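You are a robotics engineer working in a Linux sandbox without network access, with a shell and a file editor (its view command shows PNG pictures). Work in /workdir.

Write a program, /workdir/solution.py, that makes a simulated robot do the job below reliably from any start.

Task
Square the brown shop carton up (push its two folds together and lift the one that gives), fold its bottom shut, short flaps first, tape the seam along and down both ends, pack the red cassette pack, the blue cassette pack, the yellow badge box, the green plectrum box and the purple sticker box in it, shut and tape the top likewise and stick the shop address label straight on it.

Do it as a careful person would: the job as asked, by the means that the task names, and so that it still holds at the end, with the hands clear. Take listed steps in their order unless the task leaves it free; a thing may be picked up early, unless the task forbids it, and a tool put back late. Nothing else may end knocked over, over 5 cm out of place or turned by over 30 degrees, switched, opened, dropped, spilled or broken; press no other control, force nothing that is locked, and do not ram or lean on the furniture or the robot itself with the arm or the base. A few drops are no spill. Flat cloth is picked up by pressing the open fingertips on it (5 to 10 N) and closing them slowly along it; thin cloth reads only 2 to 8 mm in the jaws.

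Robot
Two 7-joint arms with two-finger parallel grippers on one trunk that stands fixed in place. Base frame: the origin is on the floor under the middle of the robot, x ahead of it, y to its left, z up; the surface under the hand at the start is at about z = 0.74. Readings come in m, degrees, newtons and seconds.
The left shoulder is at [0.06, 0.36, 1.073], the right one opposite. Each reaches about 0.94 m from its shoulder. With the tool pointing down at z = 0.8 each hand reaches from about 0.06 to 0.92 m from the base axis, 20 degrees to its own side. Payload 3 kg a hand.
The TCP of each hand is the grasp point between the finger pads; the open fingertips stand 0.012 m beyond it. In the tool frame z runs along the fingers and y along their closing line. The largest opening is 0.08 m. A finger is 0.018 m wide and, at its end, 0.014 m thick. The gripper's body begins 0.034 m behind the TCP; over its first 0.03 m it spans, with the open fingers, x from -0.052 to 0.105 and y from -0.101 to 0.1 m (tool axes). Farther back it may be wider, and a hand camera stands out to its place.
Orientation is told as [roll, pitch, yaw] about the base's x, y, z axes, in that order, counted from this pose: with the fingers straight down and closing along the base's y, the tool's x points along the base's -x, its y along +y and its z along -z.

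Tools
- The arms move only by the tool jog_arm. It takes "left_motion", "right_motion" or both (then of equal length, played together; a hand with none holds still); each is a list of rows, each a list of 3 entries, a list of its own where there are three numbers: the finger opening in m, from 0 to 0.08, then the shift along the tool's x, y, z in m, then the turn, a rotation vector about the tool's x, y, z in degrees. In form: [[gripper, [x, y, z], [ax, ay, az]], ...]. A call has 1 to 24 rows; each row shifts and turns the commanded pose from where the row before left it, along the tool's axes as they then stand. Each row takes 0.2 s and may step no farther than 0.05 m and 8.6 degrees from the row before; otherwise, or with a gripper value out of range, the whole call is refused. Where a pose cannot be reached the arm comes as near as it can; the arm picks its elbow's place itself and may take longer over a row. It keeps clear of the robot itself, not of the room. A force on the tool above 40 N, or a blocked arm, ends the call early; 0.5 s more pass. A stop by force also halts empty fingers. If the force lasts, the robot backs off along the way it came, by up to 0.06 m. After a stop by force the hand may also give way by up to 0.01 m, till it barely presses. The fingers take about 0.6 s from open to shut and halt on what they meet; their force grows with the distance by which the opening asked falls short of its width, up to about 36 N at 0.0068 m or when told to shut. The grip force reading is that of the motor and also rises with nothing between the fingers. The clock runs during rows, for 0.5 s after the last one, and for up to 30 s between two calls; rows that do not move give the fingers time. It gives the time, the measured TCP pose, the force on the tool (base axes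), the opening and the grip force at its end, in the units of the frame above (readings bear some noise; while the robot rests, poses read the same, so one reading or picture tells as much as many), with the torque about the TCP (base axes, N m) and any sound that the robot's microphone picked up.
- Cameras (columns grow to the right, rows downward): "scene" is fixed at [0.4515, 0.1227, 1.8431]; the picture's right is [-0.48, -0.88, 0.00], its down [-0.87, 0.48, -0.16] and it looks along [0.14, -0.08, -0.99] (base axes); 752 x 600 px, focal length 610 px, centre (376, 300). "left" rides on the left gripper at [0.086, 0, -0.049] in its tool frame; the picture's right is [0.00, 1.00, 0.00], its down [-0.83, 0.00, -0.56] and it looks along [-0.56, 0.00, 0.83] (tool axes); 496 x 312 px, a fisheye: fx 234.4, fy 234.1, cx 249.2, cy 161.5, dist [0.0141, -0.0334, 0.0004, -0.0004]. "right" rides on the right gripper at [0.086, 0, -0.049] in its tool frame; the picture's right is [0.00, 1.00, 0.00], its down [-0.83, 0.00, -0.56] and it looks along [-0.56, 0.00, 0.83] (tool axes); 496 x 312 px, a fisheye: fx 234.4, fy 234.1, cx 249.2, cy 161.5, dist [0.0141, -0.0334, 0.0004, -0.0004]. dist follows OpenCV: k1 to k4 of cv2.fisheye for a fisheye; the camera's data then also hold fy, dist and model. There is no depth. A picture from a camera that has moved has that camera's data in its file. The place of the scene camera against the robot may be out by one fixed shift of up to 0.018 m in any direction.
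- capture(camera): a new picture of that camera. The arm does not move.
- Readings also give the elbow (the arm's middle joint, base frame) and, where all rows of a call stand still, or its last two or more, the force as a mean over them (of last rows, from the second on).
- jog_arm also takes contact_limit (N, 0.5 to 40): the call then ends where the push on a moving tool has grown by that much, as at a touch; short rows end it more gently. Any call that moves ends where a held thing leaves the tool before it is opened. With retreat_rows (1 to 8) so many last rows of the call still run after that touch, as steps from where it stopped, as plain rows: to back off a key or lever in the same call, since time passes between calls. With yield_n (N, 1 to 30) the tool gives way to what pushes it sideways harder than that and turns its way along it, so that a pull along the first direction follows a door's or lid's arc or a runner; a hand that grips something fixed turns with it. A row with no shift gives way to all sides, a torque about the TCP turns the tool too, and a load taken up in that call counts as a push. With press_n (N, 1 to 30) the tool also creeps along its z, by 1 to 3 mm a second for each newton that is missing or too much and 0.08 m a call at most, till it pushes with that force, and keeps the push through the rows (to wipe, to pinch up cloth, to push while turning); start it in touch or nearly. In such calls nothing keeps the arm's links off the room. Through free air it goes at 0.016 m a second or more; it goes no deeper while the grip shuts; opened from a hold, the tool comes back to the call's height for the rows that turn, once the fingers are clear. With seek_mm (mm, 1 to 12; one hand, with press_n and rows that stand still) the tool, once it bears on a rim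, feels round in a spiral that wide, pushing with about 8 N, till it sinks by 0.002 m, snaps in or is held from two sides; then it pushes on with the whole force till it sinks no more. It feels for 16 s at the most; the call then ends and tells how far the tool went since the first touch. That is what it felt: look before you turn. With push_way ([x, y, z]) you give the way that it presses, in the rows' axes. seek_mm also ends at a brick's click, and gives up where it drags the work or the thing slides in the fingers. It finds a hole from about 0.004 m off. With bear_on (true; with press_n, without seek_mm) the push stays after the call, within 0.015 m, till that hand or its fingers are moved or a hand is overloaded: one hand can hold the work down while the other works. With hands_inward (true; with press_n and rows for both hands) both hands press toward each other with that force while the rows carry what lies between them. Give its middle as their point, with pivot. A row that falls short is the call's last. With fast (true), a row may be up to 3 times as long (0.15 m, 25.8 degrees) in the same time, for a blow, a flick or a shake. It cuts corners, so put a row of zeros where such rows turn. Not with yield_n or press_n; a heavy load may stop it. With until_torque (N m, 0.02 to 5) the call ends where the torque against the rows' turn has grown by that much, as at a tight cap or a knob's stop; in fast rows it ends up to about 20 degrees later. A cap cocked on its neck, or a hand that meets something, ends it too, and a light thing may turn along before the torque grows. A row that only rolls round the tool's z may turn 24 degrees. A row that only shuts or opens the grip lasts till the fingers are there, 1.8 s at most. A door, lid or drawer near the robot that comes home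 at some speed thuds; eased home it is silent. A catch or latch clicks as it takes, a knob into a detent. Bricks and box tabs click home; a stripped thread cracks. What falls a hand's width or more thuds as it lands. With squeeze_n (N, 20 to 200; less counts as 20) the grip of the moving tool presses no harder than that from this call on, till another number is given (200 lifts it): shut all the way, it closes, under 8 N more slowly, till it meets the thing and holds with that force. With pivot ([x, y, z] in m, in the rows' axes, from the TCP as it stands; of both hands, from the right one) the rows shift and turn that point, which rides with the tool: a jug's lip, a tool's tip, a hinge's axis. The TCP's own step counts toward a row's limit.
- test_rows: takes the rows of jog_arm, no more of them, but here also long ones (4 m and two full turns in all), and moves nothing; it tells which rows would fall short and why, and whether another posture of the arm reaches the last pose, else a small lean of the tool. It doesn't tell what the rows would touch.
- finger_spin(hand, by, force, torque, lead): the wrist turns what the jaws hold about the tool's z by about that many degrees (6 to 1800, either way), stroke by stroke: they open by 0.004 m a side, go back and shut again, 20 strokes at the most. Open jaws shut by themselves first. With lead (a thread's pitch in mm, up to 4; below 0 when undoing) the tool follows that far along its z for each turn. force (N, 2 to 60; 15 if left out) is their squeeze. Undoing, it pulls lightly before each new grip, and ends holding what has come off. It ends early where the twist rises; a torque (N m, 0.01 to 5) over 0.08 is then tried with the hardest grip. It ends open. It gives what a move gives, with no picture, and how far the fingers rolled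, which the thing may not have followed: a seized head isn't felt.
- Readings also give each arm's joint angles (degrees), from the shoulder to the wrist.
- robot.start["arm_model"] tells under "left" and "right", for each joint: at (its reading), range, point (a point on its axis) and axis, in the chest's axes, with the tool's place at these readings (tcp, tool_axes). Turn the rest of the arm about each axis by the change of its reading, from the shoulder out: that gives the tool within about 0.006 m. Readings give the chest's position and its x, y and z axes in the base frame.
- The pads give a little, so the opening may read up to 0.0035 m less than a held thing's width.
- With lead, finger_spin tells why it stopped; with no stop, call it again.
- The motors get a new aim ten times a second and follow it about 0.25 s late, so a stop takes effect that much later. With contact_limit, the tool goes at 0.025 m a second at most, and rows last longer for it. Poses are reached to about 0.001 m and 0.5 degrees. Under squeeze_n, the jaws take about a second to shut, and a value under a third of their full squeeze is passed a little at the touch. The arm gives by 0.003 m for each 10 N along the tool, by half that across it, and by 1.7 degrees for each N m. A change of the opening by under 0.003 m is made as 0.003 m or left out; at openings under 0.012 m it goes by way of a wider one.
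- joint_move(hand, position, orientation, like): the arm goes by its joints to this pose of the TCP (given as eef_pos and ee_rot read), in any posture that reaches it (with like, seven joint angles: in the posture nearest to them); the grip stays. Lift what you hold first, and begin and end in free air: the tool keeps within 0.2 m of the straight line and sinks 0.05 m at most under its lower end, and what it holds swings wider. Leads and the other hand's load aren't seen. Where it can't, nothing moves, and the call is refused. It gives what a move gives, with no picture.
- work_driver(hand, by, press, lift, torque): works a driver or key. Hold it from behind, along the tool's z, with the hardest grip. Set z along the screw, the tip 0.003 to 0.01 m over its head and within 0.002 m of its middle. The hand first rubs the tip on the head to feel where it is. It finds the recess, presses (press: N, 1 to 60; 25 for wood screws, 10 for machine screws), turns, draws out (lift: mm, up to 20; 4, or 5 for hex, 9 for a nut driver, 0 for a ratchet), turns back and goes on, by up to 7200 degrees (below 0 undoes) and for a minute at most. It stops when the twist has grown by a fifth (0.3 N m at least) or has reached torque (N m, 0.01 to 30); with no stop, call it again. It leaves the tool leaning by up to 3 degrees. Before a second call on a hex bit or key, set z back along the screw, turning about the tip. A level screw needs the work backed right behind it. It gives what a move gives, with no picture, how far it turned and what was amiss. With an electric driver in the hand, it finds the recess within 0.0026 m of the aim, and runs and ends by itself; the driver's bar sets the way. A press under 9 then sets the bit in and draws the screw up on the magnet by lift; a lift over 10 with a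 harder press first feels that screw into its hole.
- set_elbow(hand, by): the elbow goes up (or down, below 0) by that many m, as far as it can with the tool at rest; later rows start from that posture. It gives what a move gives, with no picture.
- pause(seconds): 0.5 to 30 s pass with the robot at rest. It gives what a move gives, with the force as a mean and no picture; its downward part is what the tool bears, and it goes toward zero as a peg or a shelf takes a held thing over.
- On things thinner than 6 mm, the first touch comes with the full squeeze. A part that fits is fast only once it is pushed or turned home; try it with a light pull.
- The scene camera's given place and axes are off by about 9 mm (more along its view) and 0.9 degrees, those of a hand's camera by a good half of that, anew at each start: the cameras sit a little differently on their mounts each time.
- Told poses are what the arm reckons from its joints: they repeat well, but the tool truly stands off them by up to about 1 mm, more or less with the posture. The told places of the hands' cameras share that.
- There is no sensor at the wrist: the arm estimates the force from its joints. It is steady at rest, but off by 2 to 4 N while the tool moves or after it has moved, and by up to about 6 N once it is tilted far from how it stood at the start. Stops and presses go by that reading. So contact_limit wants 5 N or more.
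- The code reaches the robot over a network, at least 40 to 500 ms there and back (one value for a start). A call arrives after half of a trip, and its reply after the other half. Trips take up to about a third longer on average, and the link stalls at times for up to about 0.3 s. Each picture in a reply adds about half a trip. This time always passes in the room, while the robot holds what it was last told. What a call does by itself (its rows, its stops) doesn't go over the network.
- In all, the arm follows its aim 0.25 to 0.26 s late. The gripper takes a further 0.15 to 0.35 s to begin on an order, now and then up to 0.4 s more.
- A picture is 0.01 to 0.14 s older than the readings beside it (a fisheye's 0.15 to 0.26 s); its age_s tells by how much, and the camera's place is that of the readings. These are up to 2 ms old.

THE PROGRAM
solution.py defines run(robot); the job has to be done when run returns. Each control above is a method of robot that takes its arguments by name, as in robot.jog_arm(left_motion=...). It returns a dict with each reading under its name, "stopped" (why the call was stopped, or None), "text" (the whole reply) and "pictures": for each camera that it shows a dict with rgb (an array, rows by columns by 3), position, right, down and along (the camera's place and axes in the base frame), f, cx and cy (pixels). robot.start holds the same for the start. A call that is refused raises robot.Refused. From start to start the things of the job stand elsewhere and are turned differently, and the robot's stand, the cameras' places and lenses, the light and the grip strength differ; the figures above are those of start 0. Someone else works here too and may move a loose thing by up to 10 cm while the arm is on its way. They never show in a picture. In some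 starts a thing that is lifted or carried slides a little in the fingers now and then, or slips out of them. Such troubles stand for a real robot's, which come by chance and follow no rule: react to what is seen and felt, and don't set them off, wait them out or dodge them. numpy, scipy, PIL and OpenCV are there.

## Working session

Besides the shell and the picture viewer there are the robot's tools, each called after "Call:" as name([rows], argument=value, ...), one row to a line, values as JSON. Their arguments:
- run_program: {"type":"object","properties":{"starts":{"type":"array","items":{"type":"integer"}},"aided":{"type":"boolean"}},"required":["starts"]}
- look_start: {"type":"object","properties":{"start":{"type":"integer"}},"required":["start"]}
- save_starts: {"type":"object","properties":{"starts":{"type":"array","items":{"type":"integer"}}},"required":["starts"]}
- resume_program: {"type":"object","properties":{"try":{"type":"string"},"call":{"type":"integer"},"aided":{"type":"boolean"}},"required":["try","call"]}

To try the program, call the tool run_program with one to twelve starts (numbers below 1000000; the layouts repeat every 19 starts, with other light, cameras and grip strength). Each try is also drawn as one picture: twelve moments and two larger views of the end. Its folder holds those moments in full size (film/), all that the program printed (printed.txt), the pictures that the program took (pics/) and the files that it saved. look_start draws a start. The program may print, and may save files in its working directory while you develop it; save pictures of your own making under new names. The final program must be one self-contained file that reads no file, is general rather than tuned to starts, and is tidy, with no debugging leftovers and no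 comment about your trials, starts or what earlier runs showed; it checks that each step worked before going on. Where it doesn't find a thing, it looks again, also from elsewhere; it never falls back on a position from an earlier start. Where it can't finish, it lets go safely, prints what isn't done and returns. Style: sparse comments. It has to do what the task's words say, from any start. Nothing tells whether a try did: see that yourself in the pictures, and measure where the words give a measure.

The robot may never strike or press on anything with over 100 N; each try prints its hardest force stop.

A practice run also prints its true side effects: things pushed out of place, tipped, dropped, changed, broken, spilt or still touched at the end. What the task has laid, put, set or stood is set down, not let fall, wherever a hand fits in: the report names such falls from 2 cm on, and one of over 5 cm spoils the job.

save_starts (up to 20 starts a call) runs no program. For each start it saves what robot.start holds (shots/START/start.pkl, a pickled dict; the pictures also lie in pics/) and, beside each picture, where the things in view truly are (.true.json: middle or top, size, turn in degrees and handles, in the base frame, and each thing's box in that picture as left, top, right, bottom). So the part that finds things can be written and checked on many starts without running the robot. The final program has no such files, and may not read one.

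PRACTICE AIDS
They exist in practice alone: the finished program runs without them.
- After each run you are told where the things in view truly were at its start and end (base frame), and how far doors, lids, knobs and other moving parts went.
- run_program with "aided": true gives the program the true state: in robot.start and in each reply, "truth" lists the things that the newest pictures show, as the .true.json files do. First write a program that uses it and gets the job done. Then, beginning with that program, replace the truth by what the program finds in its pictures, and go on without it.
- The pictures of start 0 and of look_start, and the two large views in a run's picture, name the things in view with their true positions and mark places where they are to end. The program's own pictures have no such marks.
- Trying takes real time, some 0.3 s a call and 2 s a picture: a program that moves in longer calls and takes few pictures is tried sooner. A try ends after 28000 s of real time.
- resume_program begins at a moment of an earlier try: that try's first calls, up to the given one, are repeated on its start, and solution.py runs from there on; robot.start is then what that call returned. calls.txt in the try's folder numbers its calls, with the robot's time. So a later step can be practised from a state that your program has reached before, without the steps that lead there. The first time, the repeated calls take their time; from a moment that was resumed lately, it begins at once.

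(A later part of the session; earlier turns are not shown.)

```bash
cd /workdir; cat src/c_see.py
```

```text
from b_things import *
# ---------------------------------------------------------------- seeing

# hue, hue tolerance, least and most saturation, once the table is made grey
COLOURS = {
    "card": (33, 9, 0.28, 1.0),
    "floor": (30, 14, 0.22, 1.0),
    "tape": (29, 8, 0.76, 1.0),
    "red": (2, 13, 0.3, 1.0),
    "yellow": (48, 8, 0.55, 1.0),
    "green": (127, 28, 0.22, 1.0),
    "blue": (222, 16, 0.3, 1.0),
    "purple": (267, 20, 0.25, 1.0),
}
MOUNT_SIGMA = vec(0.003, 0.003, 0.006, 0.35, 0.35, 0.35)


class Lens:
    """A hand camera: its fisheye, the error of its mount and its colour cast."""

    def __init__(self, picture):
        self.focal = vec(picture["f"], picture["fy"])
        self.middle = vec(picture["cx"], picture["cy"])
        self.dist = np.array(picture["dist"])
        self.mount = np.zeros(6)
        self.grey = None
        rows, columns = np.shape(picture["rgb"])[:2]
        flat = (np.dstack(np.meshgrid(np.arange(columns), np.arange(rows))) - self.middle) / self.focal
        radius = np.linalg.norm(flat, axis=2) + 1e-9
        angles = np.linspace(0, 1.4, 400)
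        angle = np.interp(radius, self.bent(angles), angles)
        self.rays = np.dstack([flat * (np.sin(angle) / radius)[..., None], np.cos(angle)])
        self.field = angle < 1.05

    def bent(self, angle):
        return angle * np.polyval([*self.dist[::-1], 1], angle ** 2)


class View:
    """A picture taken at rest, with the robot's own parts masked out."""

    def __init__(self, picture, lens, robot_shape, edge):
        self.lens = lens
        self.told = np.array(picture["position"]), np.array([picture[k] for k in ("right", "down", "along")])
        self.origin, axes = self.stance()
        self.rays = lens.rays @ axes
        self.ground = self.on_plane(TABLE)
        x, y = self.ground[..., 0], self.ground[..., 1]
        self.over_table = (x > edge + 0.01) & (x < 1.1) & (y > -0.74) & (y < 0.62)
        coarse = self.rays[1::3, 1::3]
        hidden = struck(self.origin, coarse.reshape(-1, 3), robot_shape).reshape(coarse.shape[:2])
        hidden = cv2.resize(cv2.dilate(hidden.astype(np.uint8), np.ones((3, 3))), x.shape[::-1])
        self.clear = lens.field & (hidden == 0)
        rgb = cv2.GaussianBlur(np.asarray(picture["rgb"], np.float32), (0, 0), 0.7)
        self.rgb = rgb / self.table_colour(rgb)
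        self.hue, self.sat, self.value = cv2.split(cv2.cvtColor(self.rgb, cv2.COLOR_RGB2HSV))
        self.masks = {}

    def table_colour(self, rgb):
        pixels = rgb[self.clear & self.over_table][::7] + 1
        grey, spread = self.lens.grey, 0.15
        if grey is None:
            grey, spread = np.float32([110, 102, 88]), 0.3
        for limit in (spread, 0.12):
            ratio = pixels / grey
            plain = (ratio.min(1) > (1 - limit) * ratio.max(1)) & (ratio[:, 1] > 0.35)
            if plain.sum() > 800:
                grey = np.median(pixels[plain], axis=0)
        if self.lens.grey is None:
            self.lens.grey = grey
        return grey

    def stance(self, mount=None):
        mount = self.lens.mount if mount is None else mount
        position, axes = self.told
        return position + mount[:3] @ axes, spun(mount[3:]) @ axes

    def project(self, points, mount=None):
        origin, axes = self.stance(mount)
        q = (points - origin) @ axes.T
        radius = np.hypot(q[..., 0], q[..., 1]) + 1e-12
        angle = np.minimum(np.arctan2(radius, q[..., 2]), 1.4)
        return self.lens.middle + self.lens.focal * q[..., :2] * (self.lens.bent(angle) / radius)[..., None]

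    def on_plane(self, z):
        return self.origin + self.rays * ((z - self.origin[2]) / np.minimum(self.rays[..., 2:], -1e-3))

    def mask(self, colour):
        if colour not in self.masks:
            if colour == "table":
                found = (self.sat < 0.22) & (self.value > 0.3)
            elif colour == "black":
                found = (self.value < 0.5) & (self.value * self.sat < 0.14)
            elif colour == "white":
                found = ((self.sat < 0.2) & (self.value > 1.3)).astype(np.uint8)
                found = cv2.morphologyEx(found, cv2.MORPH_CLOSE, np.ones((5, 5))) > 0
            else:
                hue, tolerance, least, most = COLOURS[colour]
                found = (np.abs(wrap(self.hue - hue)) < tolerance) & (self.sat > least) & (self.sat <= most)
                found &= self.value * self.sat > (0.04 if colour == "floor" else 0.08)
            self.masks[colour] = found & self.clear
        return self.masks[colour]

    def tint(self, colour):
        """A picture, linear in the pixels, that is high on the colour and low on the table."""
        if colour == "white":
            return self.rgb.mean(2)
        pure = cv2.cvtColor(np.float32([[[COLOURS[colour][0], 1, 1]]]), cv2.COLOR_HSV2RGB)[0, 0]
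        return self.rgb @ unit(pure - pure.mean()).astype(np.float32)

    def backdrop(self, colour):
        if colour in ("white", "card"):
            return (self.mask("table") | self.mask("black")) & ~self.mask(colour)
        return self.mask("table")

    def sample(self, image, pixels):
        pixels = pixels.astype(np.float32)
        return cv2.remap(image.astype(np.float32), pixels[..., 0], pixels[..., 1], cv2.INTER_LINEAR)

    def evidence(self, boxes, colour, margin):
        """Rays near the shape, their weight (+1 on the colour, -1 on the backdrop) and their pixel count."""
        weight = (self.mask(colour) & self.over_table).astype(np.float32) - self.backdrop(colour)
        points = corners(boxes)
        middle = (points.min(0) + points.max(0)) / 2
        radius = np.linalg.norm(points - middle, axis=1).max() + margin
        away = norm(middle - self.origin)
        cone = np.sqrt(1 - min(radius / away, 0.97) ** 2)
        near = (self.rays @ unit(middle - self.origin) > cone) & self.clear & (self.over_table | (weight < 0))
        step = max(1, int(np.sqrt(near.sum() / 2500)))
        near = near[::step, ::step]
        return self.rays[::step, ::step][near], weight[::step, ::step][near], step ** 2

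    def outline(self, boxes):
        """Points on the silhouette: their box, their place in it, their pixel and its outward normal."""
        origin = self.stance()[0]
        owners, spots = [], []
        for index, box in enumerate(boxes):
            away = norm(box[0] - origin)
            for axis in range(3):
                count = int(round(2 * norm(box[1 + axis]) / away * self.lens.focal[0] / 4))
                along = (2 * np.arange(count) + 1) / max(count, 1) - 1
                for signs in itertools.product((-1.0, 1.0), repeat=2):
                    spot = np.insert(np.tile(signs, (count, 1)), axis, along, axis=1)
                    spots.append(np.column_stack([np.ones(count), spot]))
                    owners.append(np.tile([index, axis], (count, 1)))
        spots, (owner, axis) = np.concatenate(spots), np.concatenate(owners).T
        points = np.einsum("ni,nij->nj", spots, boxes[owner])
        sight = points - origin
        across = np.cross(sight, boxes[owner, 1 + axis])
        across *= 2e-4 / (np.linalg.norm(across, axis=1, keepdims=True) + 1e-12)
        sign = np.sign(np.einsum("nj,nj->n", across, points - boxes[owner, 0]))[:, None]
        keep = ~struck(origin, sight + sign * across, boxes) & ~struck(origin, sight + 15 * sign * across, boxes)
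        pixels = self.project(points[keep])
        tangent = self.project(points[keep] + 0.01 * boxes[owner, 1 + axis][keep]) - pixels
        normal = tangent[:, ::-1] * (1, -1) / (np.linalg.norm(tangent, axis=1, keepdims=True) + 1e-12)
        outward = self.project((points + sign * across)[keep]) - pixels
        return owner[keep], spots[keep], pixels, normal * np.sign((normal * outward).sum(1))[:, None]

    def trace(self, boxes, colour, reach):
        """Finds the picture's edge across the silhouette; gives the points for which there is one."""
        owner, spots, pixels, normal = self.outline(boxes)
        if not len(owner):
            return owner, spots, pixels, normal
        steps = np.arange(-reach - 3, reach + 3.1, 0.5)
        line = pixels[:, None] + steps[:, None] * normal[:, None]
        inside = self.sample(self.mask(colour), line)[:, 1:-11] > 0.5
        outside = self.sample(self.backdrop(colour), line)[:, 11:-1] > 0.5
        tint = self.sample(self.tint(colour), line)
        drop = tint[:, :-4] - tint[:, 4:]
        before, peak, after = drop[:, 3:-5], drop[:, 4:-4], drop[:, 5:-3]
        edge = inside & outside & (peak >= before) & (peak > after) & (peak > 0.02)
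        best = np.where(edge, peak / (1 + (steps[6:-6] / reach) ** 2), 0).argmax(1)
        rows = np.arange(len(best))
        a, b, c = before[rows, best], peak[rows, best], after[rows, best]
        offset = steps[6:-6][best] + 0.25 * (a - c) / np.minimum(a - 2 * b + c, -1e-6)
        found = edge[rows, best]
        return owner[found], spots[found], (pixels + offset[:, None] * normal)[found], normal[found]


def misses(view, traced, boxes, mount=None):
    owner, spots, pixels, normal = traced
    points = np.einsum("ni,nij->nj", spots, boxes[owner])
    return ((view.project(points, mount) - pixels) * normal).sum(1)


def adjust(residual, x, prior, sigma, scale):
    """Robust least squares with a prior; gives the estimate and its standard errors."""
    free = np.flatnonzero(sigma)
    x, error = x.copy(), sigma.copy()
    for _ in range(3):
        r = residual(x)
        slopes = np.column_stack([(residual(x + 0.01 * sigma * (np.arange(len(x)) == i)) - r) * 100 for i in free])
        weighted = slopes / (1 + (r / scale) ** 2)[:, None] ** 2
        spread = np.linalg.inv(weighted.T @ slopes + np.eye(len(free)))
        x[free] -= sigma[free] * (spread @ (weighted.T @ r + (x - prior)[free] / sigma[free]))
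        error[free] = sigma[free] * np.sqrt(np.diag(spread))
    return x, error


def snap(model, x, prior, sigma, views, colour):
    """Pulls a model's silhouette onto the edges in the views."""
    for reach, scale in ((7, 5), (4, 2.5), (3, 1.3)):
        traces = [view.trace(model(x), colour, reach) for view in views]

        def residual(p):
            boxes = model(p)
            return np.concatenate([misses(v, t, boxes) for v, t in zip(views, traces)])

        x, error = adjust(residual, x, prior, sigma, scale)
    return x, error


class Cover:
    """Scores how well a shape covers one colour in some views."""

    def __init__(self, views, boxes, colour, margin):
        self.data = [(view.origin, *view.evidence(boxes, colour, margin)) for view in views]
        self.total = sum((weight > 0).sum() * area for _, _, weight, area in self.data) + 1

    def counts(self, boxes):
        """Pixels within the shape: of the colour, of the backdrop, and in all."""
        total = np.zeros(3)
        for origin, rays, weight, area in self.data:
            met = weight[struck(origin, rays, boxes)]
            total += area * vec((met > 0).sum(), (met < 0).sum(), len(met))
        return total

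    def score(self, boxes):
        good, bad, _ = self.counts(boxes)
        return (good - bad) / self.total

    def match(self, boxes):
        """Near 1 where the shape is filled with the colour and little of it lies just outside."""
        good, bad, seen = self.counts(boxes)
        spill = self.counts(grown(boxes, 0.012))[0] - good
        return (good - bad - spill) / max(seen, 120)

    def climb(self, model, x, sigma, rounds=4):
        prior, scale = x, np.where(sigma > 0, sigma, 1)

        def worth(p):
            return self.score(model(p)) - 0.001 * (((p - prior) / scale) ** 2).sum()

        best = worth(x)
        for size in 0.5 ** np.arange(1, rounds + 1):
            for _ in range(6):
                before = best
                for i, sign in itertools.product(np.flatnonzero(sigma), (1, -1)):
                    trial = x + sign * size * sigma * (np.arange(len(x)) == i)
                    value = worth(trial)
                    if value > best:
                        x, best = trial, value
                if best < before + 1e-3:
                    break
        return x, best


def drift(view, boxes, colour, steps):
    """How far a shape is from where the view shows it, along the given steps; inf if it is not there."""
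    def model(x):
        return placed(boxes, x @ steps, np.eye(3))

    cover = Cover([view], boxes, colour, 0.04)
    x, _ = cover.climb(model, np.zeros(len(steps)), np.ones(len(steps)))
    return norm(x @ steps) if cover.match(model(x)) > 0.35 else np.inf


def blobs(view, colour, z, area):
    """Places, on the plane z, of the patches of a colour that could be a thing of that area."""
    found = (view.mask(colour) & view.over_table).astype(np.uint8)
    found = cv2.morphologyEx(cv2.morphologyEx(found, cv2.MORPH_CLOSE, np.ones((3, 3))), cv2.MORPH_OPEN, np.ones((3, 3)))
    count, labels = cv2.connectedComponents(found)
    points = view.on_plane(z)
    cell = ((points - view.origin) ** 2).sum(2) / view.lens.focal.prod()
    out = []
    for i in range(1, count):
        weight = cell[labels == i]
        if 0.2 * area < weight.sum() < 5 * area:
            out.append(np.average(points[labels == i], axis=0, weights=weight))
    return out


def find(shapes, colour, views, yaws, allowed=lambda thing: True):
    """The best fit of any of the shapes to the patches of a colour, and how well it matches."""
    span = np.ptp(corners(shapes[0]), axis=0)
    area = min(span[0] * span[1], 4 * np.prod(np.linalg.norm(shapes[0][:, 1:3], axis=2), axis=1).sum())
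    places = []
    for view in views:
        for p in blobs(view, colour, TABLE + corners(shapes[0])[:, 2].max() * 0.75, area):
            if all(norm(p - q) > 0.025 for q in places):
                places.append(p)
    best, best_match = None, 0
    sigma = vec(0.02 + 0.1 * span[0], 0.02 + 0.1 * span[0], 25)
    for p in places:
        cover = Cover(views, Thing(shapes[0], np.r_[p[:2], 0]).boxes(), colour, 0.04)
        for shape in shapes:
            trials = [Thing(shape, np.r_[p[:2], yaw]) for yaw in yaws]
            thing = max(trials, key=lambda t: cover.score(t.boxes()))
            thing.pose, _ = cover.climb(thing.boxes, thing.pose, sigma)
            match = cover.match(thing.boxes())
            if match > best_match and allowed(thing):
                best, best_match = thing, match
    if best:
        best.pose, _ = snap(best.boxes, best.pose, best.pose, vec(0.005, 0.005, 5), views, colour)
    return best, best_match


def table_edge(views):
    """The x of the table's near edge."""
    xs, ys = np.arange(0.1, 0.55, 0.004), np.arange(-0.7, 0.48, 0.02)
    grid = np.dstack([*np.meshgrid(xs, ys), np.full((len(ys), len(xs)), TABLE)])
    starts = []
    for view in views:
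        pixels = view.project(grid)
        bare = cv2.erode((view.sample(view.mask("table"), pixels) > 0.5).astype(np.uint8), np.ones((1, 9)), anchor=(0, 0))
        floor = view.sample(view.mask("floor"), pixels) > 0.5
        starts += [xs[i] for i, row in zip(bare.argmax(1), floor) if i > 4 and row[i - 4]]
    votes = [(np.abs(np.array(starts) - x) < 0.009).sum() for x in xs]
    if max(votes) < 8:
        raise Setback("the table's edge is not in view")
    first = next(x for x, count in zip(xs, votes) if count > 0.5 * max(votes))
    return float(np.median([x for x in starts if abs(x - first) < 0.02]))


def wall_line(view):
    """The y at which the floor meets the wall on the left."""
    xs, ys = np.arange(-0.3, 0.4, 0.02), np.arange(0.45, 0.8, 0.005)
    pixels = view.project(np.dstack([*np.meshgrid(xs, ys), np.zeros((len(ys), len(xs)))]))
    floor = view.sample(view.mask("floor"), pixels) > 0.5
    ends = [ys[np.argmin(np.r_[line[:-1], False])] for line in floor.T if line[:5].all()]
    return float(np.median(ends)) if ends else 0.55


def calibrate(sightings, lenses):
    """Fits both camera mounts together with things seen from several sides: (thing, colour, views)."""
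    x = np.concatenate([lens.mount for lens in lenses] + [thing.pose[:3] for thing, _, _ in sightings])
    sigma = np.concatenate([MOUNT_SIGMA] * 2 + [vec(0.02, 0.02, 10)] * len(sightings))
    prior = np.r_[np.zeros(12), x[12:]]
    for reach, scale in ((7, 6), (5, 3), (3, 1.5), (3, 1.0)):
        traces = [[v.trace(thing.boxes(), colour, reach) for v in views] for thing, colour, views in sightings]

        def residual(p):
            out = []
            for (thing, _, views), traced, pose in zip(sightings, traces, p[12:].reshape(-1, 3)):
                boxes = thing.boxes(np.r_[pose, thing.pose[3:]])
                out += [misses(v, t, boxes, p[:12].reshape(2, 6)[lenses.index(v.lens)]) for v, t in zip(views, traced)]
            return np.concatenate(out)

        x, _ = adjust(residual, x, prior, sigma, scale)
        for lens, mount in zip(lenses, x[:12].reshape(2, 6)):
            lens.mount = mount
        for (thing, _, _), pose in zip(sightings, x[12:].reshape(-1, 3)):
            thing.pose[:3] = pose
    return residual(x)
```

```bash
cd /workdir; cat src/e_world.py src/f_poses.py
```

```text
from d_arm import *
# ---------------------------------------------------------------- finding the things

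# Where the hands look over the table from: x, y, pitch.
LOOKOUTS = {
    "left": [(0.47, 0.2, 20), (0.6, 0.24, 5), (0.58, 0.36, 20), (0.62, 0.04, 15), (0.4, 0.3, 25)],
    "right": [(0.47, -0.28, 20), (0.6, -0.24, 5), (0.58, -0.5, 20), (0.62, -0.12, 15), (0.4, -0.45, 25)],
}
GRID = np.dstack([*np.meshgrid(np.arange(0.15, 1.0, 0.01), np.arange(-0.75, 0.65, 0.01)), np.full((140, 85), TABLE)])


class World:
    """What the robot knows of the table, and the looks that keep it up to date."""

    def __init__(self, robot):
        self.rig = Rig(robot)
        self.edge = 0.2
        self.carton = self.gun = self.label = None
        self.items = {}
        self.bare = np.zeros(GRID.shape[:2], bool)

    def view(self, hand, load=NOTHING):
        return View(*self.rig.picture(hand, load), self.edge)

    def fixtures(self):
        shapes = [block((self.edge, 1.2), (-1, 1), (0, TABLE)), block((-1, 1.5), (self.rig.wall, 1), (0, 2))]
        if self.label:
            shapes.append(replace(self.label, shape=np.concatenate([FEEDER, LABEL])).boxes())
        return np.concatenate(shapes)

    def obstacles(self, *without):
        things = {"carton": self.carton, "gun": self.gun and replace(self.gun, shape=GUN_BODY), **self.items}
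        return np.concatenate([self.fixtures(), *(t.boxes() for name, t in things.items() if t and name not in without)])

    def travel(self, hand, pose, like, **options):
        self.rig.travel(hand, pose, like, self.obstacles(), **options)

    def home(self, *hands):
        for hand in hands:
            if norm(self.rig.told[hand][0] - HOME[hand][0]) > 0.01:
                self.travel(hand, HOME[hand], "down")

    def find_flat_carton(self, views):
        sheet, match = find([block((-0.19, 0.19), (-0.129, 0.129), (0, 0.009))], "card", views, range(-170, 0, 20))
        if match > 0.7:
            yaw = wrap(sheet.pose[2] + 90, 180) - 90
            return flat_carton(*(sheet.foot - 0.08 * heading(yaw))[:2], yaw)

    def find_gun(self, views):
        def has_roll(gun):
            ring = gun.foot + np.array([0.047 * heading(a) for a in range(0, 360, 10)])[None] + 0.053 * Z
            return max(v.sample(v.mask("card"), v.project(ring)).mean() for v in views) > 0.5

        gun, match = find([GUN_RED], "red", views, range(-180, 180, 20), has_roll)
        return gun if match > 0.5 else None

    def find_item(self, colour, views):
        a, b, c = ITEMS[colour][1]
        gun = self.gun.boxes() if self.gun and colour == "red" else []
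        shapes = [brick(size) for size in ((a, b, c), (a, c, b), (max(b, c), min(b, c), a))]
        item, match = find(shapes, colour, views, range(0, 180, 22), lambda t: gap(t.boxes(), gun) > 0)
        return item if match > 0.5 else None

    def find_label(self, views):
        def dark_share(label):
            rim = [(x, y, 0.075) for x in np.linspace(-0.02, 0.075, 8) for y in (-0.05, 0.05)]
            rim += [(0.072, y, 0.075) for y in np.linspace(-0.05, 0.05, 16)]
            points = (label.foot + np.array(rim) @ turn(Z, label.pose[2]).T)[None]
            dark, seen = np.sum([[v.sample(m, v.project(points)).sum() for m in (v.mask("black"), v.clear)] for v in views], 0)
            return dark / max(seen, 16)

        def fed(label):
            return max(label, replace(label, pose=label.pose + (0, 0, 180)), key=dark_share)

        label, match = find([LABEL], "white", views, range(-90, 90, 22), lambda t: dark_share(fed(t)) > 0.35)
        return fed(label) if match > 0.4 else None

    def fit_carton(self, views, guesses, slack):
        """The best of some guesses at the carton, fitted to the views; `slack` is for corners and flaps."""
        def fit(guess, reach):
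            cover = Cover(views, guess.boxes(), "card", reach)
            pose, _ = cover.climb(guess.boxes, guess.pose, np.r_[reach, reach, 300 * reach, slack[0], np.zeros(8)])
            sigma = np.r_[0.01, 0.01, 4, slack]
            pose, _ = cover.climb(guess.boxes, pose, np.where(np.arange(12) < 3, sigma, sigma * (sigma > 4)), rounds=3)
            pose, _ = snap(guess.boxes, pose, np.r_[pose[:3], guess.pose[3:]], sigma, views, "card")
            return cover.match(guess.boxes(pose)), replace(guess, pose=pose)

        for reach in (0.03, 0.12):
            match, carton = max((fit(guess, reach) for guess in guesses), key=lambda result: result[0])
            if match > 0.85:
                break
        if match < 0.7:
            raise Setback("the carton does not look as it should")
        self.carton = carton
        return match

    def lookout(self, hand, index):
        x, y, pitch = LOOKOUTS[hand][index]
        return vec(x, y, 1.1), tool(0, pitch, 0), 0.08

    def search(self, finder, hands=HANDS):
        """Looks from one lookout after another until the finder finds its thing."""
        for index, hand in itertools.product(range(len(LOOKOUTS["left"])), hands):
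            self.home(OTHER[hand])
            self.travel(hand, self.lookout(hand, index), "down")
            thing = finder([self.view(hand)])
            if thing:
                return thing
        raise Setback("a thing is nowhere in view")

    def over_flat_carton(self):
        """Pictures from above both folds, with the hands turned camera outward."""
        middle = at_height(self.carton.centre + 0.08 * self.carton.u, 1.05)
        middle[1] = np.clip(middle[1], -0.3, 0.1)
        self.rig.go(dwell=1, **{h: (middle - 0.15 * SIDE[h] * Y, tool(0, 0, 90 * SIDE[h]), 0.06) for h in HANDS})
        return [self.rig.picture(h) for h in HANDS]

    def survey(self):
        """Finds everything, and how the hand cameras really sit on their mounts."""
        rig, pictures = self.rig, []
        for index in (0, 1):
            rig.go(dwell=1, **{h: self.lookout(h, index) for h in HANDS})
            pictures += [rig.picture(h) for h in HANDS]
        self.edge = table_edge([View(*p, 0.4) for p in pictures[:2]])
        views = [View(*p, self.edge) for p in pictures]
        rig.wall = wall_line(views[0])
        self.carton = self.find_flat_carton(views) or self.search(self.find_flat_carton)
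        pictures += self.over_flat_carton()
        self.calibrate(pictures)
        views = [View(*p, self.edge) for p in pictures]
        self.gun = self.find_gun(views) or self.search(self.find_gun, HANDS[::-1])
        self.label = self.find_label(views) or self.search(self.find_label)
        for colour in ITEMS:
            self.items[colour] = self.find_item(colour, views) or self.search(lambda v: self.find_item(colour, v))
        self.note_bare(views)

    def calibrate(self, pictures):
        """Fits the mounts to the flat carton, which may have been moved since the earlier pictures."""
        views = [View(*p, self.edge) for p in pictures]
        self.carton = self.find_flat_carton(views[-2:]) or self.carton
        shape = self.carton.boxes()
        agreeing = [v for v in views if Cover([v], shape, "card", 0.03).match(shape) > 0.8]
        if len(agreeing) < 4:
            raise Setback("the views of the carton do not agree")
        calibrate([(self.carton, "card", agreeing)], list(self.rig.lenses.values()))

    def note_bare(self, views):
        for view in views:
            plain = view.mask("table") & ~view.mask("white") & ~view.mask("black")
            plain = cv2.erode(plain.astype(np.uint8), np.ones((3, 3)))
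            self.bare |= view.sample(plain, view.project(GRID)) > 0.9
        self.bare &= (GRID[..., 0] > self.edge) & (GRID[..., 1] < self.rig.wall - 0.12)
from e_world import *
# ---------------------------------------------------------------- hand poses at the carton
# u runs along the carton from the left hand to the right one, v away from the robot.

TIP = np.array([(x, y, 0.012) for x in (-0.009, 0.009) for y in (-0.012, 0.012)])
WALL = 0.113
LID = 0.0505


def pair(pose, carton, *args, **options):
    return {h: pose(carton, h, *args, **options) for h in HANDS}


def lifted(pose, by):
    return (pose[0] + by * Z, *pose[1:])


def tip_at(point, R, into):
    """The pose that puts the foremost corner of the shut fingers at a point."""
    tips = TIP @ R.T
    return point - tips[np.argmax(tips @ into)], R, 0.0


def drag_pose(carton, hand, up=0.0):
    """Fingertips on top of the flat carton."""
    out = SIDE[hand] * carton.u
    return at_height(carton.centre + 0.08 * carton.u + 0.088 * out, TABLE + 0.0205 + up), aim(-Z, out), 0.05


def fold_pose(carton, hand, angle, overlap=0.0, slide=0.0, up=0.0):
    """A hand at its fold while the carton opens to `angle` and its left fold slides to the right."""
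    u, v = carton.u, carton.v
    fold = at_height(carton.pose, TABLE + up) + (slide * (1 - cos(min(angle, 84))) / (1 - cos(84)) - 0.11) * u
    if hand == "left":
        lean = np.interp(angle, [45, 80], [0, 32])
        R = turn(v, -lean) @ aim(-Z, -u)
        height = np.interp(angle, [5, 24], [0.0012, 0.003]) + 0.018 * sin(lean)
        return fold + (overlap - 0.003 * sin(angle)) * u + height * Z - R @ vec(-0.009, 0, 0.012), R, 0.03
    R = turn(v, -np.interp(angle, [20, 80], [0, 48])) @ aim(-Z, u)
    fold += (0.22 + 0.16 * cos(angle) - overlap) * u + (0.003 + 0.163 * sin(angle)) * Z
    return fold - R @ vec(-0.009, 0, np.interp(angle, [2, 45, 80], [0.005, 0.003, 0.002])), R, 0.03


def pinch_pose(carton, hand, point, roll, off):
    """Shut fingers against an end wall at `point`, the hand rolled about the carton's length."""
    out = SIDE[hand] * carton.u
    spin = turn(carton.u, -roll)
    p, R, _ = tip_at((WALL + off) * out, aim(0.1 * carton.v - cos(25) * out - sin(25) * Z, Z), -out)
    return point + spin @ p, spin @ R, 0.0


def flip_pose(carton, hand, goal, quarter, t, off=-0.003, up=0.0):
    """The pinched carton at share `t` of a quarter turn (or of none) on its way to `goal`."""
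    now = carton.moved(*(carton.pose[:3] + t * (goal - carton.pose[:3])))
    grip = {1: (0, -0.025, 0), 0: (0, 0, 0.02), -1: (0, 0.02, 0.045) if carton.roll % 2 else (0, 0, 0.01)}[quarter]
    hull = np.array([(0, y, z) for y in (-0.083, 0.083) for z in (-0.05 if carton.sealed else -0.128, 0.128)])
    height = -(hull @ turn(X, -90 * (carton.roll + quarter * t)).T)[:, 2].min()
    point = at_height(now.pose, TABLE + height + up) + turn(Z, now.pose[2]) @ turn(X, -90 * quarter * t) @ grip
    return pinch_pose(now, hand, point, {1: -22, 0: 10, -1: 68}[quarter] + 90 * quarter * t, off)


def straddle_pose(carton, hand, angle, opening=0.08, roll=None, lift=0.0, back=0.0):
    """One finger folds the short flap to `angle`; the other stands outside the near long flap."""
    c, v, out = carton.centre, carton.v, SIDE[hand] * carton.u
    R = aim(-cos(15) * out - sin(15) * Z, Z)
    R = turn(cross(R[:, 0], v), roll or np.interp(angle, [30, 92], [18, 36])) @ R
    face, rise = cos(angle) * out + sin(angle) * Z, cos(angle) * Z - sin(angle) * out
    point = c + 0.11 * out + 0.044 * Z + np.interp(angle, [0, 90], [0.04, 0.022]) * rise
    point += (0.003 + lift - 0.004 * sin(angle) ** 4) * face
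    inner = np.sign(R[:, 1] @ v)
    tips = np.array([R @ vec(x, inner * (opening / 2 + y), 0.012) for x in (-0.009, 0.009) for y in (0, 0.0135)])
    p = point - tips[np.argmin(tips @ face)]
    return p - (0.026 + (p + tips.mean(0) - c) @ v) * v + back * out, R, opening


def seam_pose(carton, angle, along, lean, off=0.0, radius=0.066):
    """The left hand's far finger on the far long flap; once the jaws span the seam, they hold both."""
    c, u, v = carton.centre, carton.u, carton.v
    R = aim(lean * u - Z, -u)
    point = c + along * u + 0.08 * v + 0.048 * Z + radius * (cos(angle) * Z - sin(angle) * v)
    point += (0.003 + off) * (cos(angle) * v + sin(angle) * Z)
    opening = min(0.08, 2 * (point - c) @ v)
    return point - R @ vec(0.009, 0, 0.012) - opening / 2 * v, R, opening


def flap_pose(carton, hand, long, angle, side, off=0.0, up=0.0):
    """Shut fingers on a top flap that leans out by `angle`: inside it (side -1) or outside (+1)."""
    end = SIDE[hand] * carton.u
    out = SIDE[hand] * carton.v if long else end
    hinge = carton.centre + (0.08 * out + 0.048 * Z + 0.025 * end if long else 0.11 * out + 0.044 * Z)
    rise, face = cos(angle) * Z + sin(angle) * out, side * (cos(angle) * out - sin(angle) * Z)
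    lean = (0.25 if side > 0 else 0.15) if long else (0.4 if side > 0 else 0.0)
    R = aim(-Z - 0.25 * end - lean * out, end)
    corner = np.sign(R.T @ -face)[:2] * ((0, 0.0145) if long else (0.009, 0))
    point = hinge + (0.08 * rise + 0.018 * R[:, 2] if R[:, 2] @ face > 0 else 0.062 * rise) + 0.0015 * face
    if side > 0:
        off += np.interp(angle, [35, 80], [0, 0.014])
    return point - R @ vec(*corner, 0.012) + up * Z + off * side * out, R, 0.0


def gun_pose(carton, grasp, along, height, lean):
    """The pose that puts the gun's roller at a place on the seam's plane, leaning to the left."""
    u = carton.u
    axes = aim(carton.v, cos(lean) * Z - sin(lean) * u) @ DOWN
    R = axes @ grasp[1].T
    return carton.centre + along * u + height * Z - axes @ GUN_ROLLER - R @ grasp[0], R, 0.0


def roller_pose(carton, grasp, mark, lean, force=5.5, least=0.004, off=0.0):
    """The gun pressing its roller on the tape's way, allowing for how the arm gives.

    Marks below 0 are metres down the right wall, 0 to 1 is its corner, 1 to 2 the lid,
    2 to 3 the left corner, and above 3 metres down the left wall.
    """
    angle = np.interp(mark, [0, 1, 2, 3], [0, 90, 90, 180])
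    face = vec(cos(angle), sin(angle))
    place = vec(np.interp(mark, [1, 2], [0.1095, -0.1095]), 0.0475 + min(mark, 0, 3 - mark)) + (0.015 + off) * face
    stiff = vec(sin(lean + 10.8), -cos(lean + 10.8))
    give = np.outer(stiff, stiff) / 2500 + (np.eye(2) - np.outer(stiff, stiff)) / 450
    force = max(force, least / (face @ give @ face))
    return gun_pose(carton, grasp, *(place - give @ (force * face - (0, 1))), lean)


def look_pose(carton, hand, posture):
    """The hand camera looks at the carton from beyond its end."""
    if posture == "inward":
        return (*pinch_pose(carton, hand, carton.centre + 0.17 * Z, 15, 0.085)[:2], 0.0)
    out = SIDE[hand] * carton.u
    low = carton.sealed and carton.roll == UPRIGHT
    return at_height(carton.centre + 0.23 * out, 1.0 if low else 1.07), aim(-Z - 0.3 * out, out), 0.08


def work_room(place):
    """The room that the carton and the hands take near the table, from squaring to the last flap."""
    standing = Carton(np.r_[place, 90, np.zeros(8)], UPTURNED)
    lying = replace(standing, roll=LYING).moved(*lying_place(place))
    spread = Carton(np.r_[place, 90, [90] * 4, -125, -125, -110, -110], UPRIGHT, True)
    poses = [flip_pose(lying, h, place, 1, t, off) for h in HANDS for t, off in ((0, 0.03), (0, 0), (1, 0), (1, 0.03))]
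    for start, goal in ((standing, lying.pose[:3]), (lying, place)):
        sealed = replace(start, sealed=True)
        poses += [flip_pose(sealed, h, goal, -1, t, off) for h in HANDS for t in (0, 0.5, 1) for off in (0, 0.03)]
    for h in HANDS:
        poses += [straddle_pose(spread, h, a) for a in (-25, 45, 92)]
        poses += [straddle_pose(spread, h, 92, 0.034, 60, back=back) for back in (0, 0.07)]
        poses += [flap_pose(spread, h, long, 80, 1) for long in (0, 1)]
    return np.concatenate([*(hand_shape(*p) for p in poses), standing.boxes(), lying.boxes(), spread.boxes()])


def lying_place(place):
    return np.r_[place[:2] - 0.03 * heading(place[2] + 90)[:2], place[2]]


def squaring_room(flat, slide):
    poses = [fold_pose(flat, h, angle, -0.008, slide) for h in HANDS for angle in (2, 24, 45, 62, 84)]
    poses.append(fold_pose(flat, "left", 84, -0.02, slide))
    return np.concatenate([*(hand_shape(*p) for p in poses), flat.boxes()])
```

```bash
cd /workdir; cat src/g_items.py src/h_carton.py
```

```text
from f_poses import *
# ---------------------------------------------------------------- handling the items

SOFT_GRIP, FULL_GRIP = 20, 200


@dataclass
class Grasp:
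    """How a hand takes an item: the camera's bearing from the item's length, and the hand's lean."""
    hand: str
    side: int
    roll: float
    pitch: float
    offset: float

    @property
    def fits_carton(self):
        return self.side % 180 == 0 and self.roll == 0 and abs(self.pitch) < 12 and self.offset >= 0

    def width(self, item):
        return item.size[1 if self.side % 180 == 0 else 0]

    def pose(self, item):
        camera = heading(item.pose[2] + self.side)
        R = aim(-Z, camera)
        tall = item.size[2] > 0.045
        point = item.foot + (item.size[2] - (0.01 if tall else 0.002)) * Z
        if self.side % 180 == 0 and item.size[0] < 0.09:
            point += self.offset * item.size[0] * camera
        opening = min(0.08, self.width(item) + 0.016)
        return point, turn(R[:, 0], self.roll) @ turn(R[:, 1], self.pitch) @ R, opening


def backed(pose, by):
    return (pose[0] - by * pose[1][:, 2], *pose[1:])


class Handler(World):
    """Picks items up and sets them down."""

    def __init__(self, robot):
        super().__init__(robot)
        self.held = None
        self.place = self.keep_free = None

    def can_reach(self, hand, pose, obstacles, room=0.004):
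        """Whether the hand gets to a pose, coming along its fingers."""
        way = [backed(pose, by) for by in (0.09, 0.03, 0)]
        if gap(np.concatenate([hand_shape(*p) for p in way]), obstacles) < room:
            return False
        return self.rig.arms[hand].posture(way, "down", obstacles)[1] > 0.4

    def grasps(self, item, obstacles):
        """The ways to take an item, best first."""
        near = "left" if item.pose[1] > -0.03 else "right"

        def cost(g):
            camera_away = heading(item.pose[2] + g.side) @ (X + SIDE[g.hand] * -Y)
            return 6 * (not g.fits_carton) + 2 * (g.hand != near) + (g.roll ** 2 + g.pitch ** 2) / 150 + camera_away / 4

        options = itertools.product(HANDS, (0, 180, 90, 270), (0, -9, 9, -18, 18), (0, -9, 9, -20, 20), (0.29, -0.1))
        for grasp in sorted((Grasp(*option) for option in options), key=cost):
            if grasp.width(item) < 0.072 and self.can_reach(grasp.hand, grasp.pose(item), obstacles):
                yield grasp

    def ready_to_pack(self, colour, item):
        """Whether the item can be taken straight into the open carton once its turn comes."""
        earlier = list(ITEMS)[:list(ITEMS).index(colour) + 1]
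        obstacles = np.concatenate([self.obstacles("carton", *earlier), open_carton(self.place).boxes()])
        grasps = (Grasp(hand, side, 0, pitch, 0.29) for pitch in (0, 9, -9) for hand in HANDS for side in (0, 180))
        return any(self.can_reach(grasp.hand, grasp.pose(item), obstacles, 0.007) for grasp in grasps)

    def refind(self, colour, views=()):
        item = views and self.find_item(colour, views)
        self.items[colour] = item or self.search(lambda v: self.find_item(colour, v))
        return self.items[colour]

    def reach_for(self, colour, grasp):
        """Goes down around an item, looking on the way; tells whether it is between the fingers."""
        rig, hand, item = self.rig, grasp.hand, self.items[colour]
        self.home(OTHER[hand])
        self.travel(hand, (*backed(grasp.pose(item), 0.09)[:2], 0.08), "down", then=[grasp.pose(item)])
        seen = self.refind(colour, [self.view(hand)])
        seen.pose[2] = item.pose[2] + wrap(seen.pose[2] - item.pose[2], 180)
        if norm((seen.pose - item.pose) / (0.008, 0.008, 8)) > 1 or not np.allclose(seen.size, item.size):
            return False
        pose = grasp.pose(seen)
        rig.move(hand, backed(pose, 0.05), step=0.014, dwell=2)
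        met = rig.move(hand, pose, step=0.01, contact_limit=10)
        if not met and drift(self.view(hand), seen.boxes(), colour, 0.02 * np.array([X, Y])) < 0.008:
            return True
        rig.move(hand, backed(pose, 0.09), step=0.012, dwell=2)
        self.refind(colour, [self.view(hand)])
        return False

    def pick(self, colour):
        rig = self.rig
        for _ in range(5):
            grasp = next(self.grasps(self.items[colour], self.obstacles(colour)), None)
            if grasp is None:
                self.refind(colour)
            elif self.reach_for(colour, grasp):
                break
        else:
            raise Setback(f"the fingers do not get around the {ITEMS[colour][0]}")
        hand, (p, R) = grasp.hand, rig.told[grasp.hand]
        rig.fingers(hand, 0.0, squeeze_n=SOFT_GRIP)
        self.held = colour, grasp, placed(self.items[colour].boxes(), -R.T @ p, R.T)
        self.check_hold()
        rig.shift(hand, 0.015 * Z, step=0.005, dwell=2)
        self.check_hold()
        rig.shift(hand, 0.065 * Z, step=0.015)
        self.check_hold()
        return grasp

    def check_hold(self):
        colour, grasp, _ = self.held
        if abs(self.rig.width(grasp.hand) - grasp.width(self.items[colour])) > 0.007:
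            raise Setback(f"the {ITEMS[colour][0]} is not in the fingers")

    def carry(self, pose, then):
        colour, grasp, load = self.held
        self.rig.travel(grasp.hand, pose[:2], "down", self.obstacles(colour), load, [then])
        self.check_hold()

    def let_go(self, clear):
        colour, grasp, _ = self.held
        rig, hand = self.rig, grasp.hand
        rig.fingers(hand, min(0.08, grasp.width(self.items[colour]) + clear))
        self.held = None
        rig.move(hand, backed(rig.told[hand], 0.04), step=0.012)

    def parking_spot(self):
        """A free place for the held item, from which it can be taken for packing."""
        colour, grasp, _ = self.held
        item, obstacles = self.items[colour], self.obstacles(colour)
        free = cv2.distanceTransform(self.bare.astype(np.uint8), cv2.DIST_L2, 3) * 0.01
        cells = GRID[::2, ::2][(free > 0.6 * item.size[0] + 0.01)[::2, ::2]]
        cells = cells[(cells[:, 0] < 0.8) & (cells[:, 1] * SIDE[grasp.hand] < 0.3)]
        cells = cells[np.argsort(np.linalg.norm(cells - item.foot, axis=1))]
        for room, cell in itertools.product((0.035, 0.015), cells):
            for yaw in (0, 90):
                spot = replace(item, pose=np.r_[cell[:2], item.pose[2] + wrap(yaw - item.pose[2], 180)])
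                shape = spot.boxes()
                if gap(shape, obstacles[1:]) < room or gap(shape, self.keep_free) < room / 2:
                    continue
                if self.can_reach(grasp.hand, grasp.pose(spot), obstacles, 0.008) and self.ready_to_pack(colour, spot):
                    return spot
        raise Setback("there is no free place on the table")

    def set_down(self, spot):
        colour, grasp, _ = self.held
        pose = grasp.pose(spot)[:2]
        self.carry(lifted(pose, 0.08), pose)
        self.rig.move(grasp.hand, lifted(pose, 0.025), step=0.014)
        self.rig.move(grasp.hand, lifted(pose, -0.001), step=0.006, contact_limit=8)
        self.let_go(0.016)
        self.items[colour] = spot
        self.rig.move(grasp.hand, (*backed(pose, 0.1), 0.08), dwell=2)
        self.refind(colour, [self.view(grasp.hand)])

    def park(self, colour):
        self.pick(colour)
        self.set_down(self.parking_spot())

    def withdraw(self, hand):
        """Backs a hand off and up, gently, into free air."""
        rig = self.rig
        for _ in range(4):
            rig.told[hand] = rig.pose(hand)
            if gap(hand_shape(*rig.told[hand], rig.width(hand)), self.obstacles()) > 0.06:
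                return
            try:
                rig.move(hand, backed(rig.told[hand], 0.025), step=0.01, contact_limit=15)
                rig.shift(hand, 0.06 * Z, step=0.01, contact_limit=15)
            except Setback as setback:
                print(f"while backing off: {setback}")

    def drop_task(self):
        """After a setback: sets a held item down, or looks for it if it is gone."""
        if not self.held:
            return
        colour, grasp, _ = self.held
        try:
            self.check_hold()
        except Setback:
            self.rig.fingers(grasp.hand, min(0.08, self.rig.width(grasp.hand) + 0.012))
            self.held = None
            self.withdraw(grasp.hand)
            self.rig.fingers(grasp.hand, 0.08)
            self.refind(colour, [self.view(grasp.hand)])
            return
        self.rig.told[grasp.hand] = self.rig.pose(grasp.hand)
        self.rig.shift(grasp.hand, 0.1 * Z, step=0.01)
        self.set_down(self.parking_spot())
from g_items import *
# ---------------------------------------------------------------- squaring and turning the carton

# How far the fingers push past the folds at each angle: hard until the carton gives, then lightly.
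OPENING_ARC = ((2, 0.011), (5, 0.011), (10, 0.007), (16, 0.005), (24, 0.003), (35, 0.003), (45, 0.002),
               (55, 0.002), (60, 0.002), (65, 0.001), (70, 0.001), (75, 0.001), (80, 0.001), (84, 0.001))


def low_part(boxes):
    return boxes[corners(boxes).reshape(len(boxes), 8, 3)[..., 2].min(1) < TABLE + 0.1]


def sheet(carton):
    return placed(block((-0.11, 0.27), (-0.129, 0.129), (0, 0.012)), at_height(carton.pose, TABLE), turn(Z, carton.pose[2]))


def between(a, b, t):
    """A flat carton on its way from a to b, turning about its middle."""
    yaw = a.pose[2] + t * (b.pose[2] - a.pose[2])
    middle = (1 - t) * (a.centre + 0.08 * a.u) + t * (b.centre + 0.08 * b.u)
    return a.moved(*(middle - 0.08 * heading(yaw))[:2], yaw)


class Folder(Handler):
    """Squares the carton up, turns it over and works its flaps."""

    def __init__(self, robot):
        super().__init__(robot)
        self.flat_place = None
        self.slide = 0.0

    def standing_things(self):
        return self.obstacles("carton", *ITEMS)[2:]

    def plan(self):
        """Chooses where to work: within both arms' reach, on the table, and clear of gun and feeder."""
        fixed, options = self.standing_things(), []
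        for yaw in (-90, -97, -83):
            room = low_part(work_room(vec(0, 0, yaw)))
            for x, y in itertools.product(np.arange(0.44, 0.57, 0.015), np.arange(-0.14, 0.021, 0.02)):
                place = vec(x, y, yaw)
                if x > self.edge + 0.1 + abs(yaw + 90) * 0.002:
                    shape = placed(room, at_height(place, 0), np.eye(3))
                    clear = min(gap(shape, fixed), 0.03)
                    if clear > -0.02:
                        options.append((norm((place - (0.49, -0.05, -90)) / (0.06, 0.07, 6)) - 100 * clear, place, shape))
        best = None
        for cost, place, shape in sorted(options, key=lambda option: option[0])[:25]:
            for slide in (0.143, 0.07, 0.0):
                flat = flat_carton(*lying_place(place) - np.r_[slide * heading(place[2])[:2], 0])
                squaring = low_part(squaring_room(flat, slide))
                room = np.concatenate([shape, squaring])
                in_the_way = sum(gap(room, item.boxes()) < 0.012 for item in self.items.values())
                total = cost - 150 * min(gap(squaring, fixed), 0.02) + 0.4 * in_the_way
                if best is None or total < best[0]:
                    best = total, place, flat, slide, room
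        if best is None:
            raise Setback("there is no room to work on the carton")
        _, self.place, self.flat_place, self.slide, self.keep_free = best

    def drag_way(self):
        """Stops for the flat carton on its way to its place, clear of gun and feeder, and the room it sweeps."""
        fixed, start, goal = self.standing_things(), self.carton, self.flat_place
        best = None
        shifts = sorted(itertools.product((0, -0.04, 0.04, -0.08), (0, -0.05, 0.05)), key=norm)
        for shift, share in itertools.product(shifts, (0.5, 0.0, 1.0)):
            via = between(start, goal, 0.5)
            via = between(start, goal, share).moved(*(via.pose[:2] + shift), between(start, goal, share).pose[2])
            if (via.centre + 0.08 * via.u)[0] < self.edge + 0.07:
                continue
            way = [between(a, b, t) for a, b in ((start, via), (via, goal)) for t in np.linspace(0, 1, 7)[1:]]
            room = np.concatenate([sheet(c) for c in way])
            clear = min(gap(room, fixed), gap(sheet(start), fixed), 0.015) - 0.02 * norm(shift) - 0.001 * (share != 0.5)
            if best is None or clear > best[0]:
                best = clear, way, room
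        return best[1:]

    def clear_room(self):
        """Sets aside the items that stand where the carton or the hands will be, or too close to them."""
        working = self.keep_free
        if self.carton.pose[3] < 20:
            self.keep_free = np.concatenate([working, self.drag_way()[1]])
        try:
            for colour in ITEMS:
                item = self.items.get(colour)
                if item and (gap(item.boxes(), self.keep_free) < 0.006 or not self.ready_to_pack(colour, item)):
                    self.park(colour)
        finally:
            self.keep_free = working

    def see_flat_carton(self):
        """Looks from above the folds; gives the views."""
        for h in HANDS:
            p, R, _ = drag_pose(self.carton, h, 0.25)
            self.travel(h, (p + 0.06 * SIDE[h] * self.carton.u, R, 0.06), "down")
        self.rig.pause(0.5)
        views = [self.view(h) for h in HANDS]
        self.fit_carton(views, [self.carton], np.zeros(9))
        return views

    def drag(self):
        """Slides the flat carton to its place with the fingertips on top of it."""
        rig = self.rig
        for _ in range(4):
            self.clear_room()
            before = self.carton
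            self.update_items(self.see_flat_carton())
            if norm((self.carton.pose - self.flat_place.pose)[:3] / (0.008, 0.008, 2.5)) < 1:
                return
            way, room = self.drag_way()
            if norm(self.carton.centre - before.centre) > 0.01 or any(gap(room, t.boxes()) < 0.003 for t in self.items.values()):
                continue
            rig.both([pair(drag_pose, self.carton, up) for up in (0.1, 0.03)])
            rig.both([pair(drag_pose, self.carton)], step=0.006, dwell=1)
            rig.both([pair(drag_pose, c) for c in way], step=0.012, deg=3, dwell=1)
            self.carton = way[-1]
            rig.both([pair(drag_pose, self.carton, up) for up in (0.02, 0.12)])
        raise Setback("the flat carton is not at its place")

    def update_items(self, views):
        """Follows items that somebody has moved."""
        for colour, item in self.items.items():
            shape = item.boxes()
            good, bad, _ = Cover(views, shape, colour, 0.02).counts(shape)
            if bad > 0.5 * good + 20:
                self.items[colour] = self.find_item(colour, views) or item

    def see_carton(self, hands=HANDS, posture="down", guesses=None, corner=2, bottom=2, top=2):
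        """Looks at the squared carton; the numbers say how unsure its corners and flaps are, in degrees."""
        for h in hands:
            self.travel(h, look_pose(self.carton, h, posture), posture)
        self.rig.pause(0.5)
        views = [self.view(h) for h in hands]
        slack = np.r_[corner, [0 if self.carton.sealed else bottom] * 4, [top] * 4]
        self.fit_carton(views, guesses or [self.carton], slack)
        return views

    def open_up(self):
        """Pushes the folds together, lifts the right one, and bends the corners past square."""
        rig, carton, level = self.rig, self.carton, {h: 0.0 for h in HANDS}

        def folds(angle, overlap, up=0.0):
            return {h: fold_pose(carton, h, angle, overlap, self.slide, level[h] + up) for h in HANDS}

        p, R, _ = folds(84, 0)["left"]
        away = [(p - 0.015 * carton.u + 0.01 * Z, R), (p - 0.14 * carton.u + 0.16 * Z, R)]
        for h, last in (("left", away), ("right", [folds(134, 0)["right"]])):
            self.travel(h, folds(2, -0.008, 0.1)[h], "down", then=[folds(a, 0)[h] for a in (2, 24, 45, 65, 84)] + last)
        rig.both([folds(2, -0.008, 0.02)], step=0.02)
        level = self.feel_table(folds(2, -0.008))
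        rig.both([folds(2, -0.008), folds(*OPENING_ARC[0])], step=0.004, dwell=1)
        self.carton = replace(carton, pose=carton.pose + np.r_[self.slide * carton.u[:2], 0, 58, np.zeros(8)])
        rig.both([folds(*point) for point in OPENING_ARC[1:]], step=0.008, deg=4)
        rig.move("right", folds(87, 0, -0.004)["right"], step=0.003)
        rig.move("left", away, step=0.015)
        self.bend_corners(87, 134, 3)

    def feel_table(self, poses):
        """How much higher than expected each hand finds the table."""
        rig, level = self.rig, {}
        before = {h: rig.force(h)[2] for h in HANDS}
        for depth in (0.002, 0.004, 0.006):
            rig.go(step=0.004, dwell=2, **{h: (at_height(poses[h][0], TABLE + 0.012 - depth), *poses[h][1:])
                                          for h in HANDS if h not in level})
            for h in HANDS:
                if h not in level and (abs(rig.force(h)[2] - before[h]) > 4 or depth > 0.005):
                    level[h] = rig.pose(h)[0][2] - TABLE - 0.0122
            if len(level) == 2:
                return level

    def bend_corners(self, start, most, seconds):
        def finger(angle):
            return fold_pose(self.carton, "right", angle, up=-0.002)

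        rig = self.rig
        rig.move("right", [finger(a) for a in np.linspace(start, most, 12)], step=0.01)
        rig.pause(seconds)
        rig.move("right", [finger(a) for a in np.linspace(most, 85, 10)], step=0.01)
        rig.shift("right", 0.05 * self.carton.u + 0.06 * Z, step=0.012)
        self.carton.pose[3] = 85

    def square(self):
        if self.carton.pose[3] < 20:
            self.drag()
            self.open_up()
        for _ in range(4):
            self.see_carton(corner=30)
            angle = self.carton.pose[3]
            if abs(angle - 90) < 8:
                return
            if angle < 20:
                raise Setback("the carton has fallen flat again")
            self.rig.move("right", lifted(fold_pose(self.carton, "right", angle, -0.02), 0.05))
            self.rig.move("right", fold_pose(self.carton, "right", angle, -0.006, up=-0.004), step=0.01)
            self.bend_corners(angle, 134, 6)
        raise Setback("the carton does not stay square")

    def flip(self, quarter):
        """Pinches the end walls and gives the carton a quarter turn (or none) just off the table."""
        rig, carton = self.rig, self.carton
        roll = (carton.roll + quarter) % 4
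        goal = lying_place(self.place) if roll % 2 else self.place

        def at(t, **options):
            return pair(flip_pose, carton, goal, quarter, t, **options)

        rig.both([at(0, off=0.05, up=0.08), at(0, off=0.03)], deg=7)
        rig.both([at(0)], step=0.004, dwell=2)
        up = 0.006 if quarter else 0.0005
        after = replace(carton.moved(*goal), roll=roll)
        try:
            rig.both([at(0, up=0.7 * up), *(at(t, up=up) for t in np.linspace(0, 1, 19)), at(1, up=0.001)],
                     step=0.012, deg=5.1, dwell=2)
            self.carton = after
        finally:
            rig.both([{h: (rig.told[h][0] + 0.035 * SIDE[h] * after.u, rig.told[h][1]) for h in HANDS}], step=0.008)
        rig.both([pair(look_pose, after, "inward")], step=0.03, deg=6)
        self.see_carton(posture="inward", guesses=[after, replace(after, roll=carton.roll)], corner=6, bottom=4, top=4)

    def turn_to(self, roll):
        """Turns the carton until it stands that way up at its place."""
        self.see_carton(posture="inward", guesses=[replace(self.carton, roll=(self.carton.roll + k) % 4) for k in (0, 1, -1)], corner=6)
        for _ in range(9):
            if self.carton.roll != roll:
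                self.flip(1 if self.carton.roll < roll else -1)
            elif norm((self.carton.pose[:3] - self.place) / (0.018, 0.018, 6)) > 1:
                self.flip(0)
            else:
                return
        raise Setback("the carton keeps slipping from the fingers")
```

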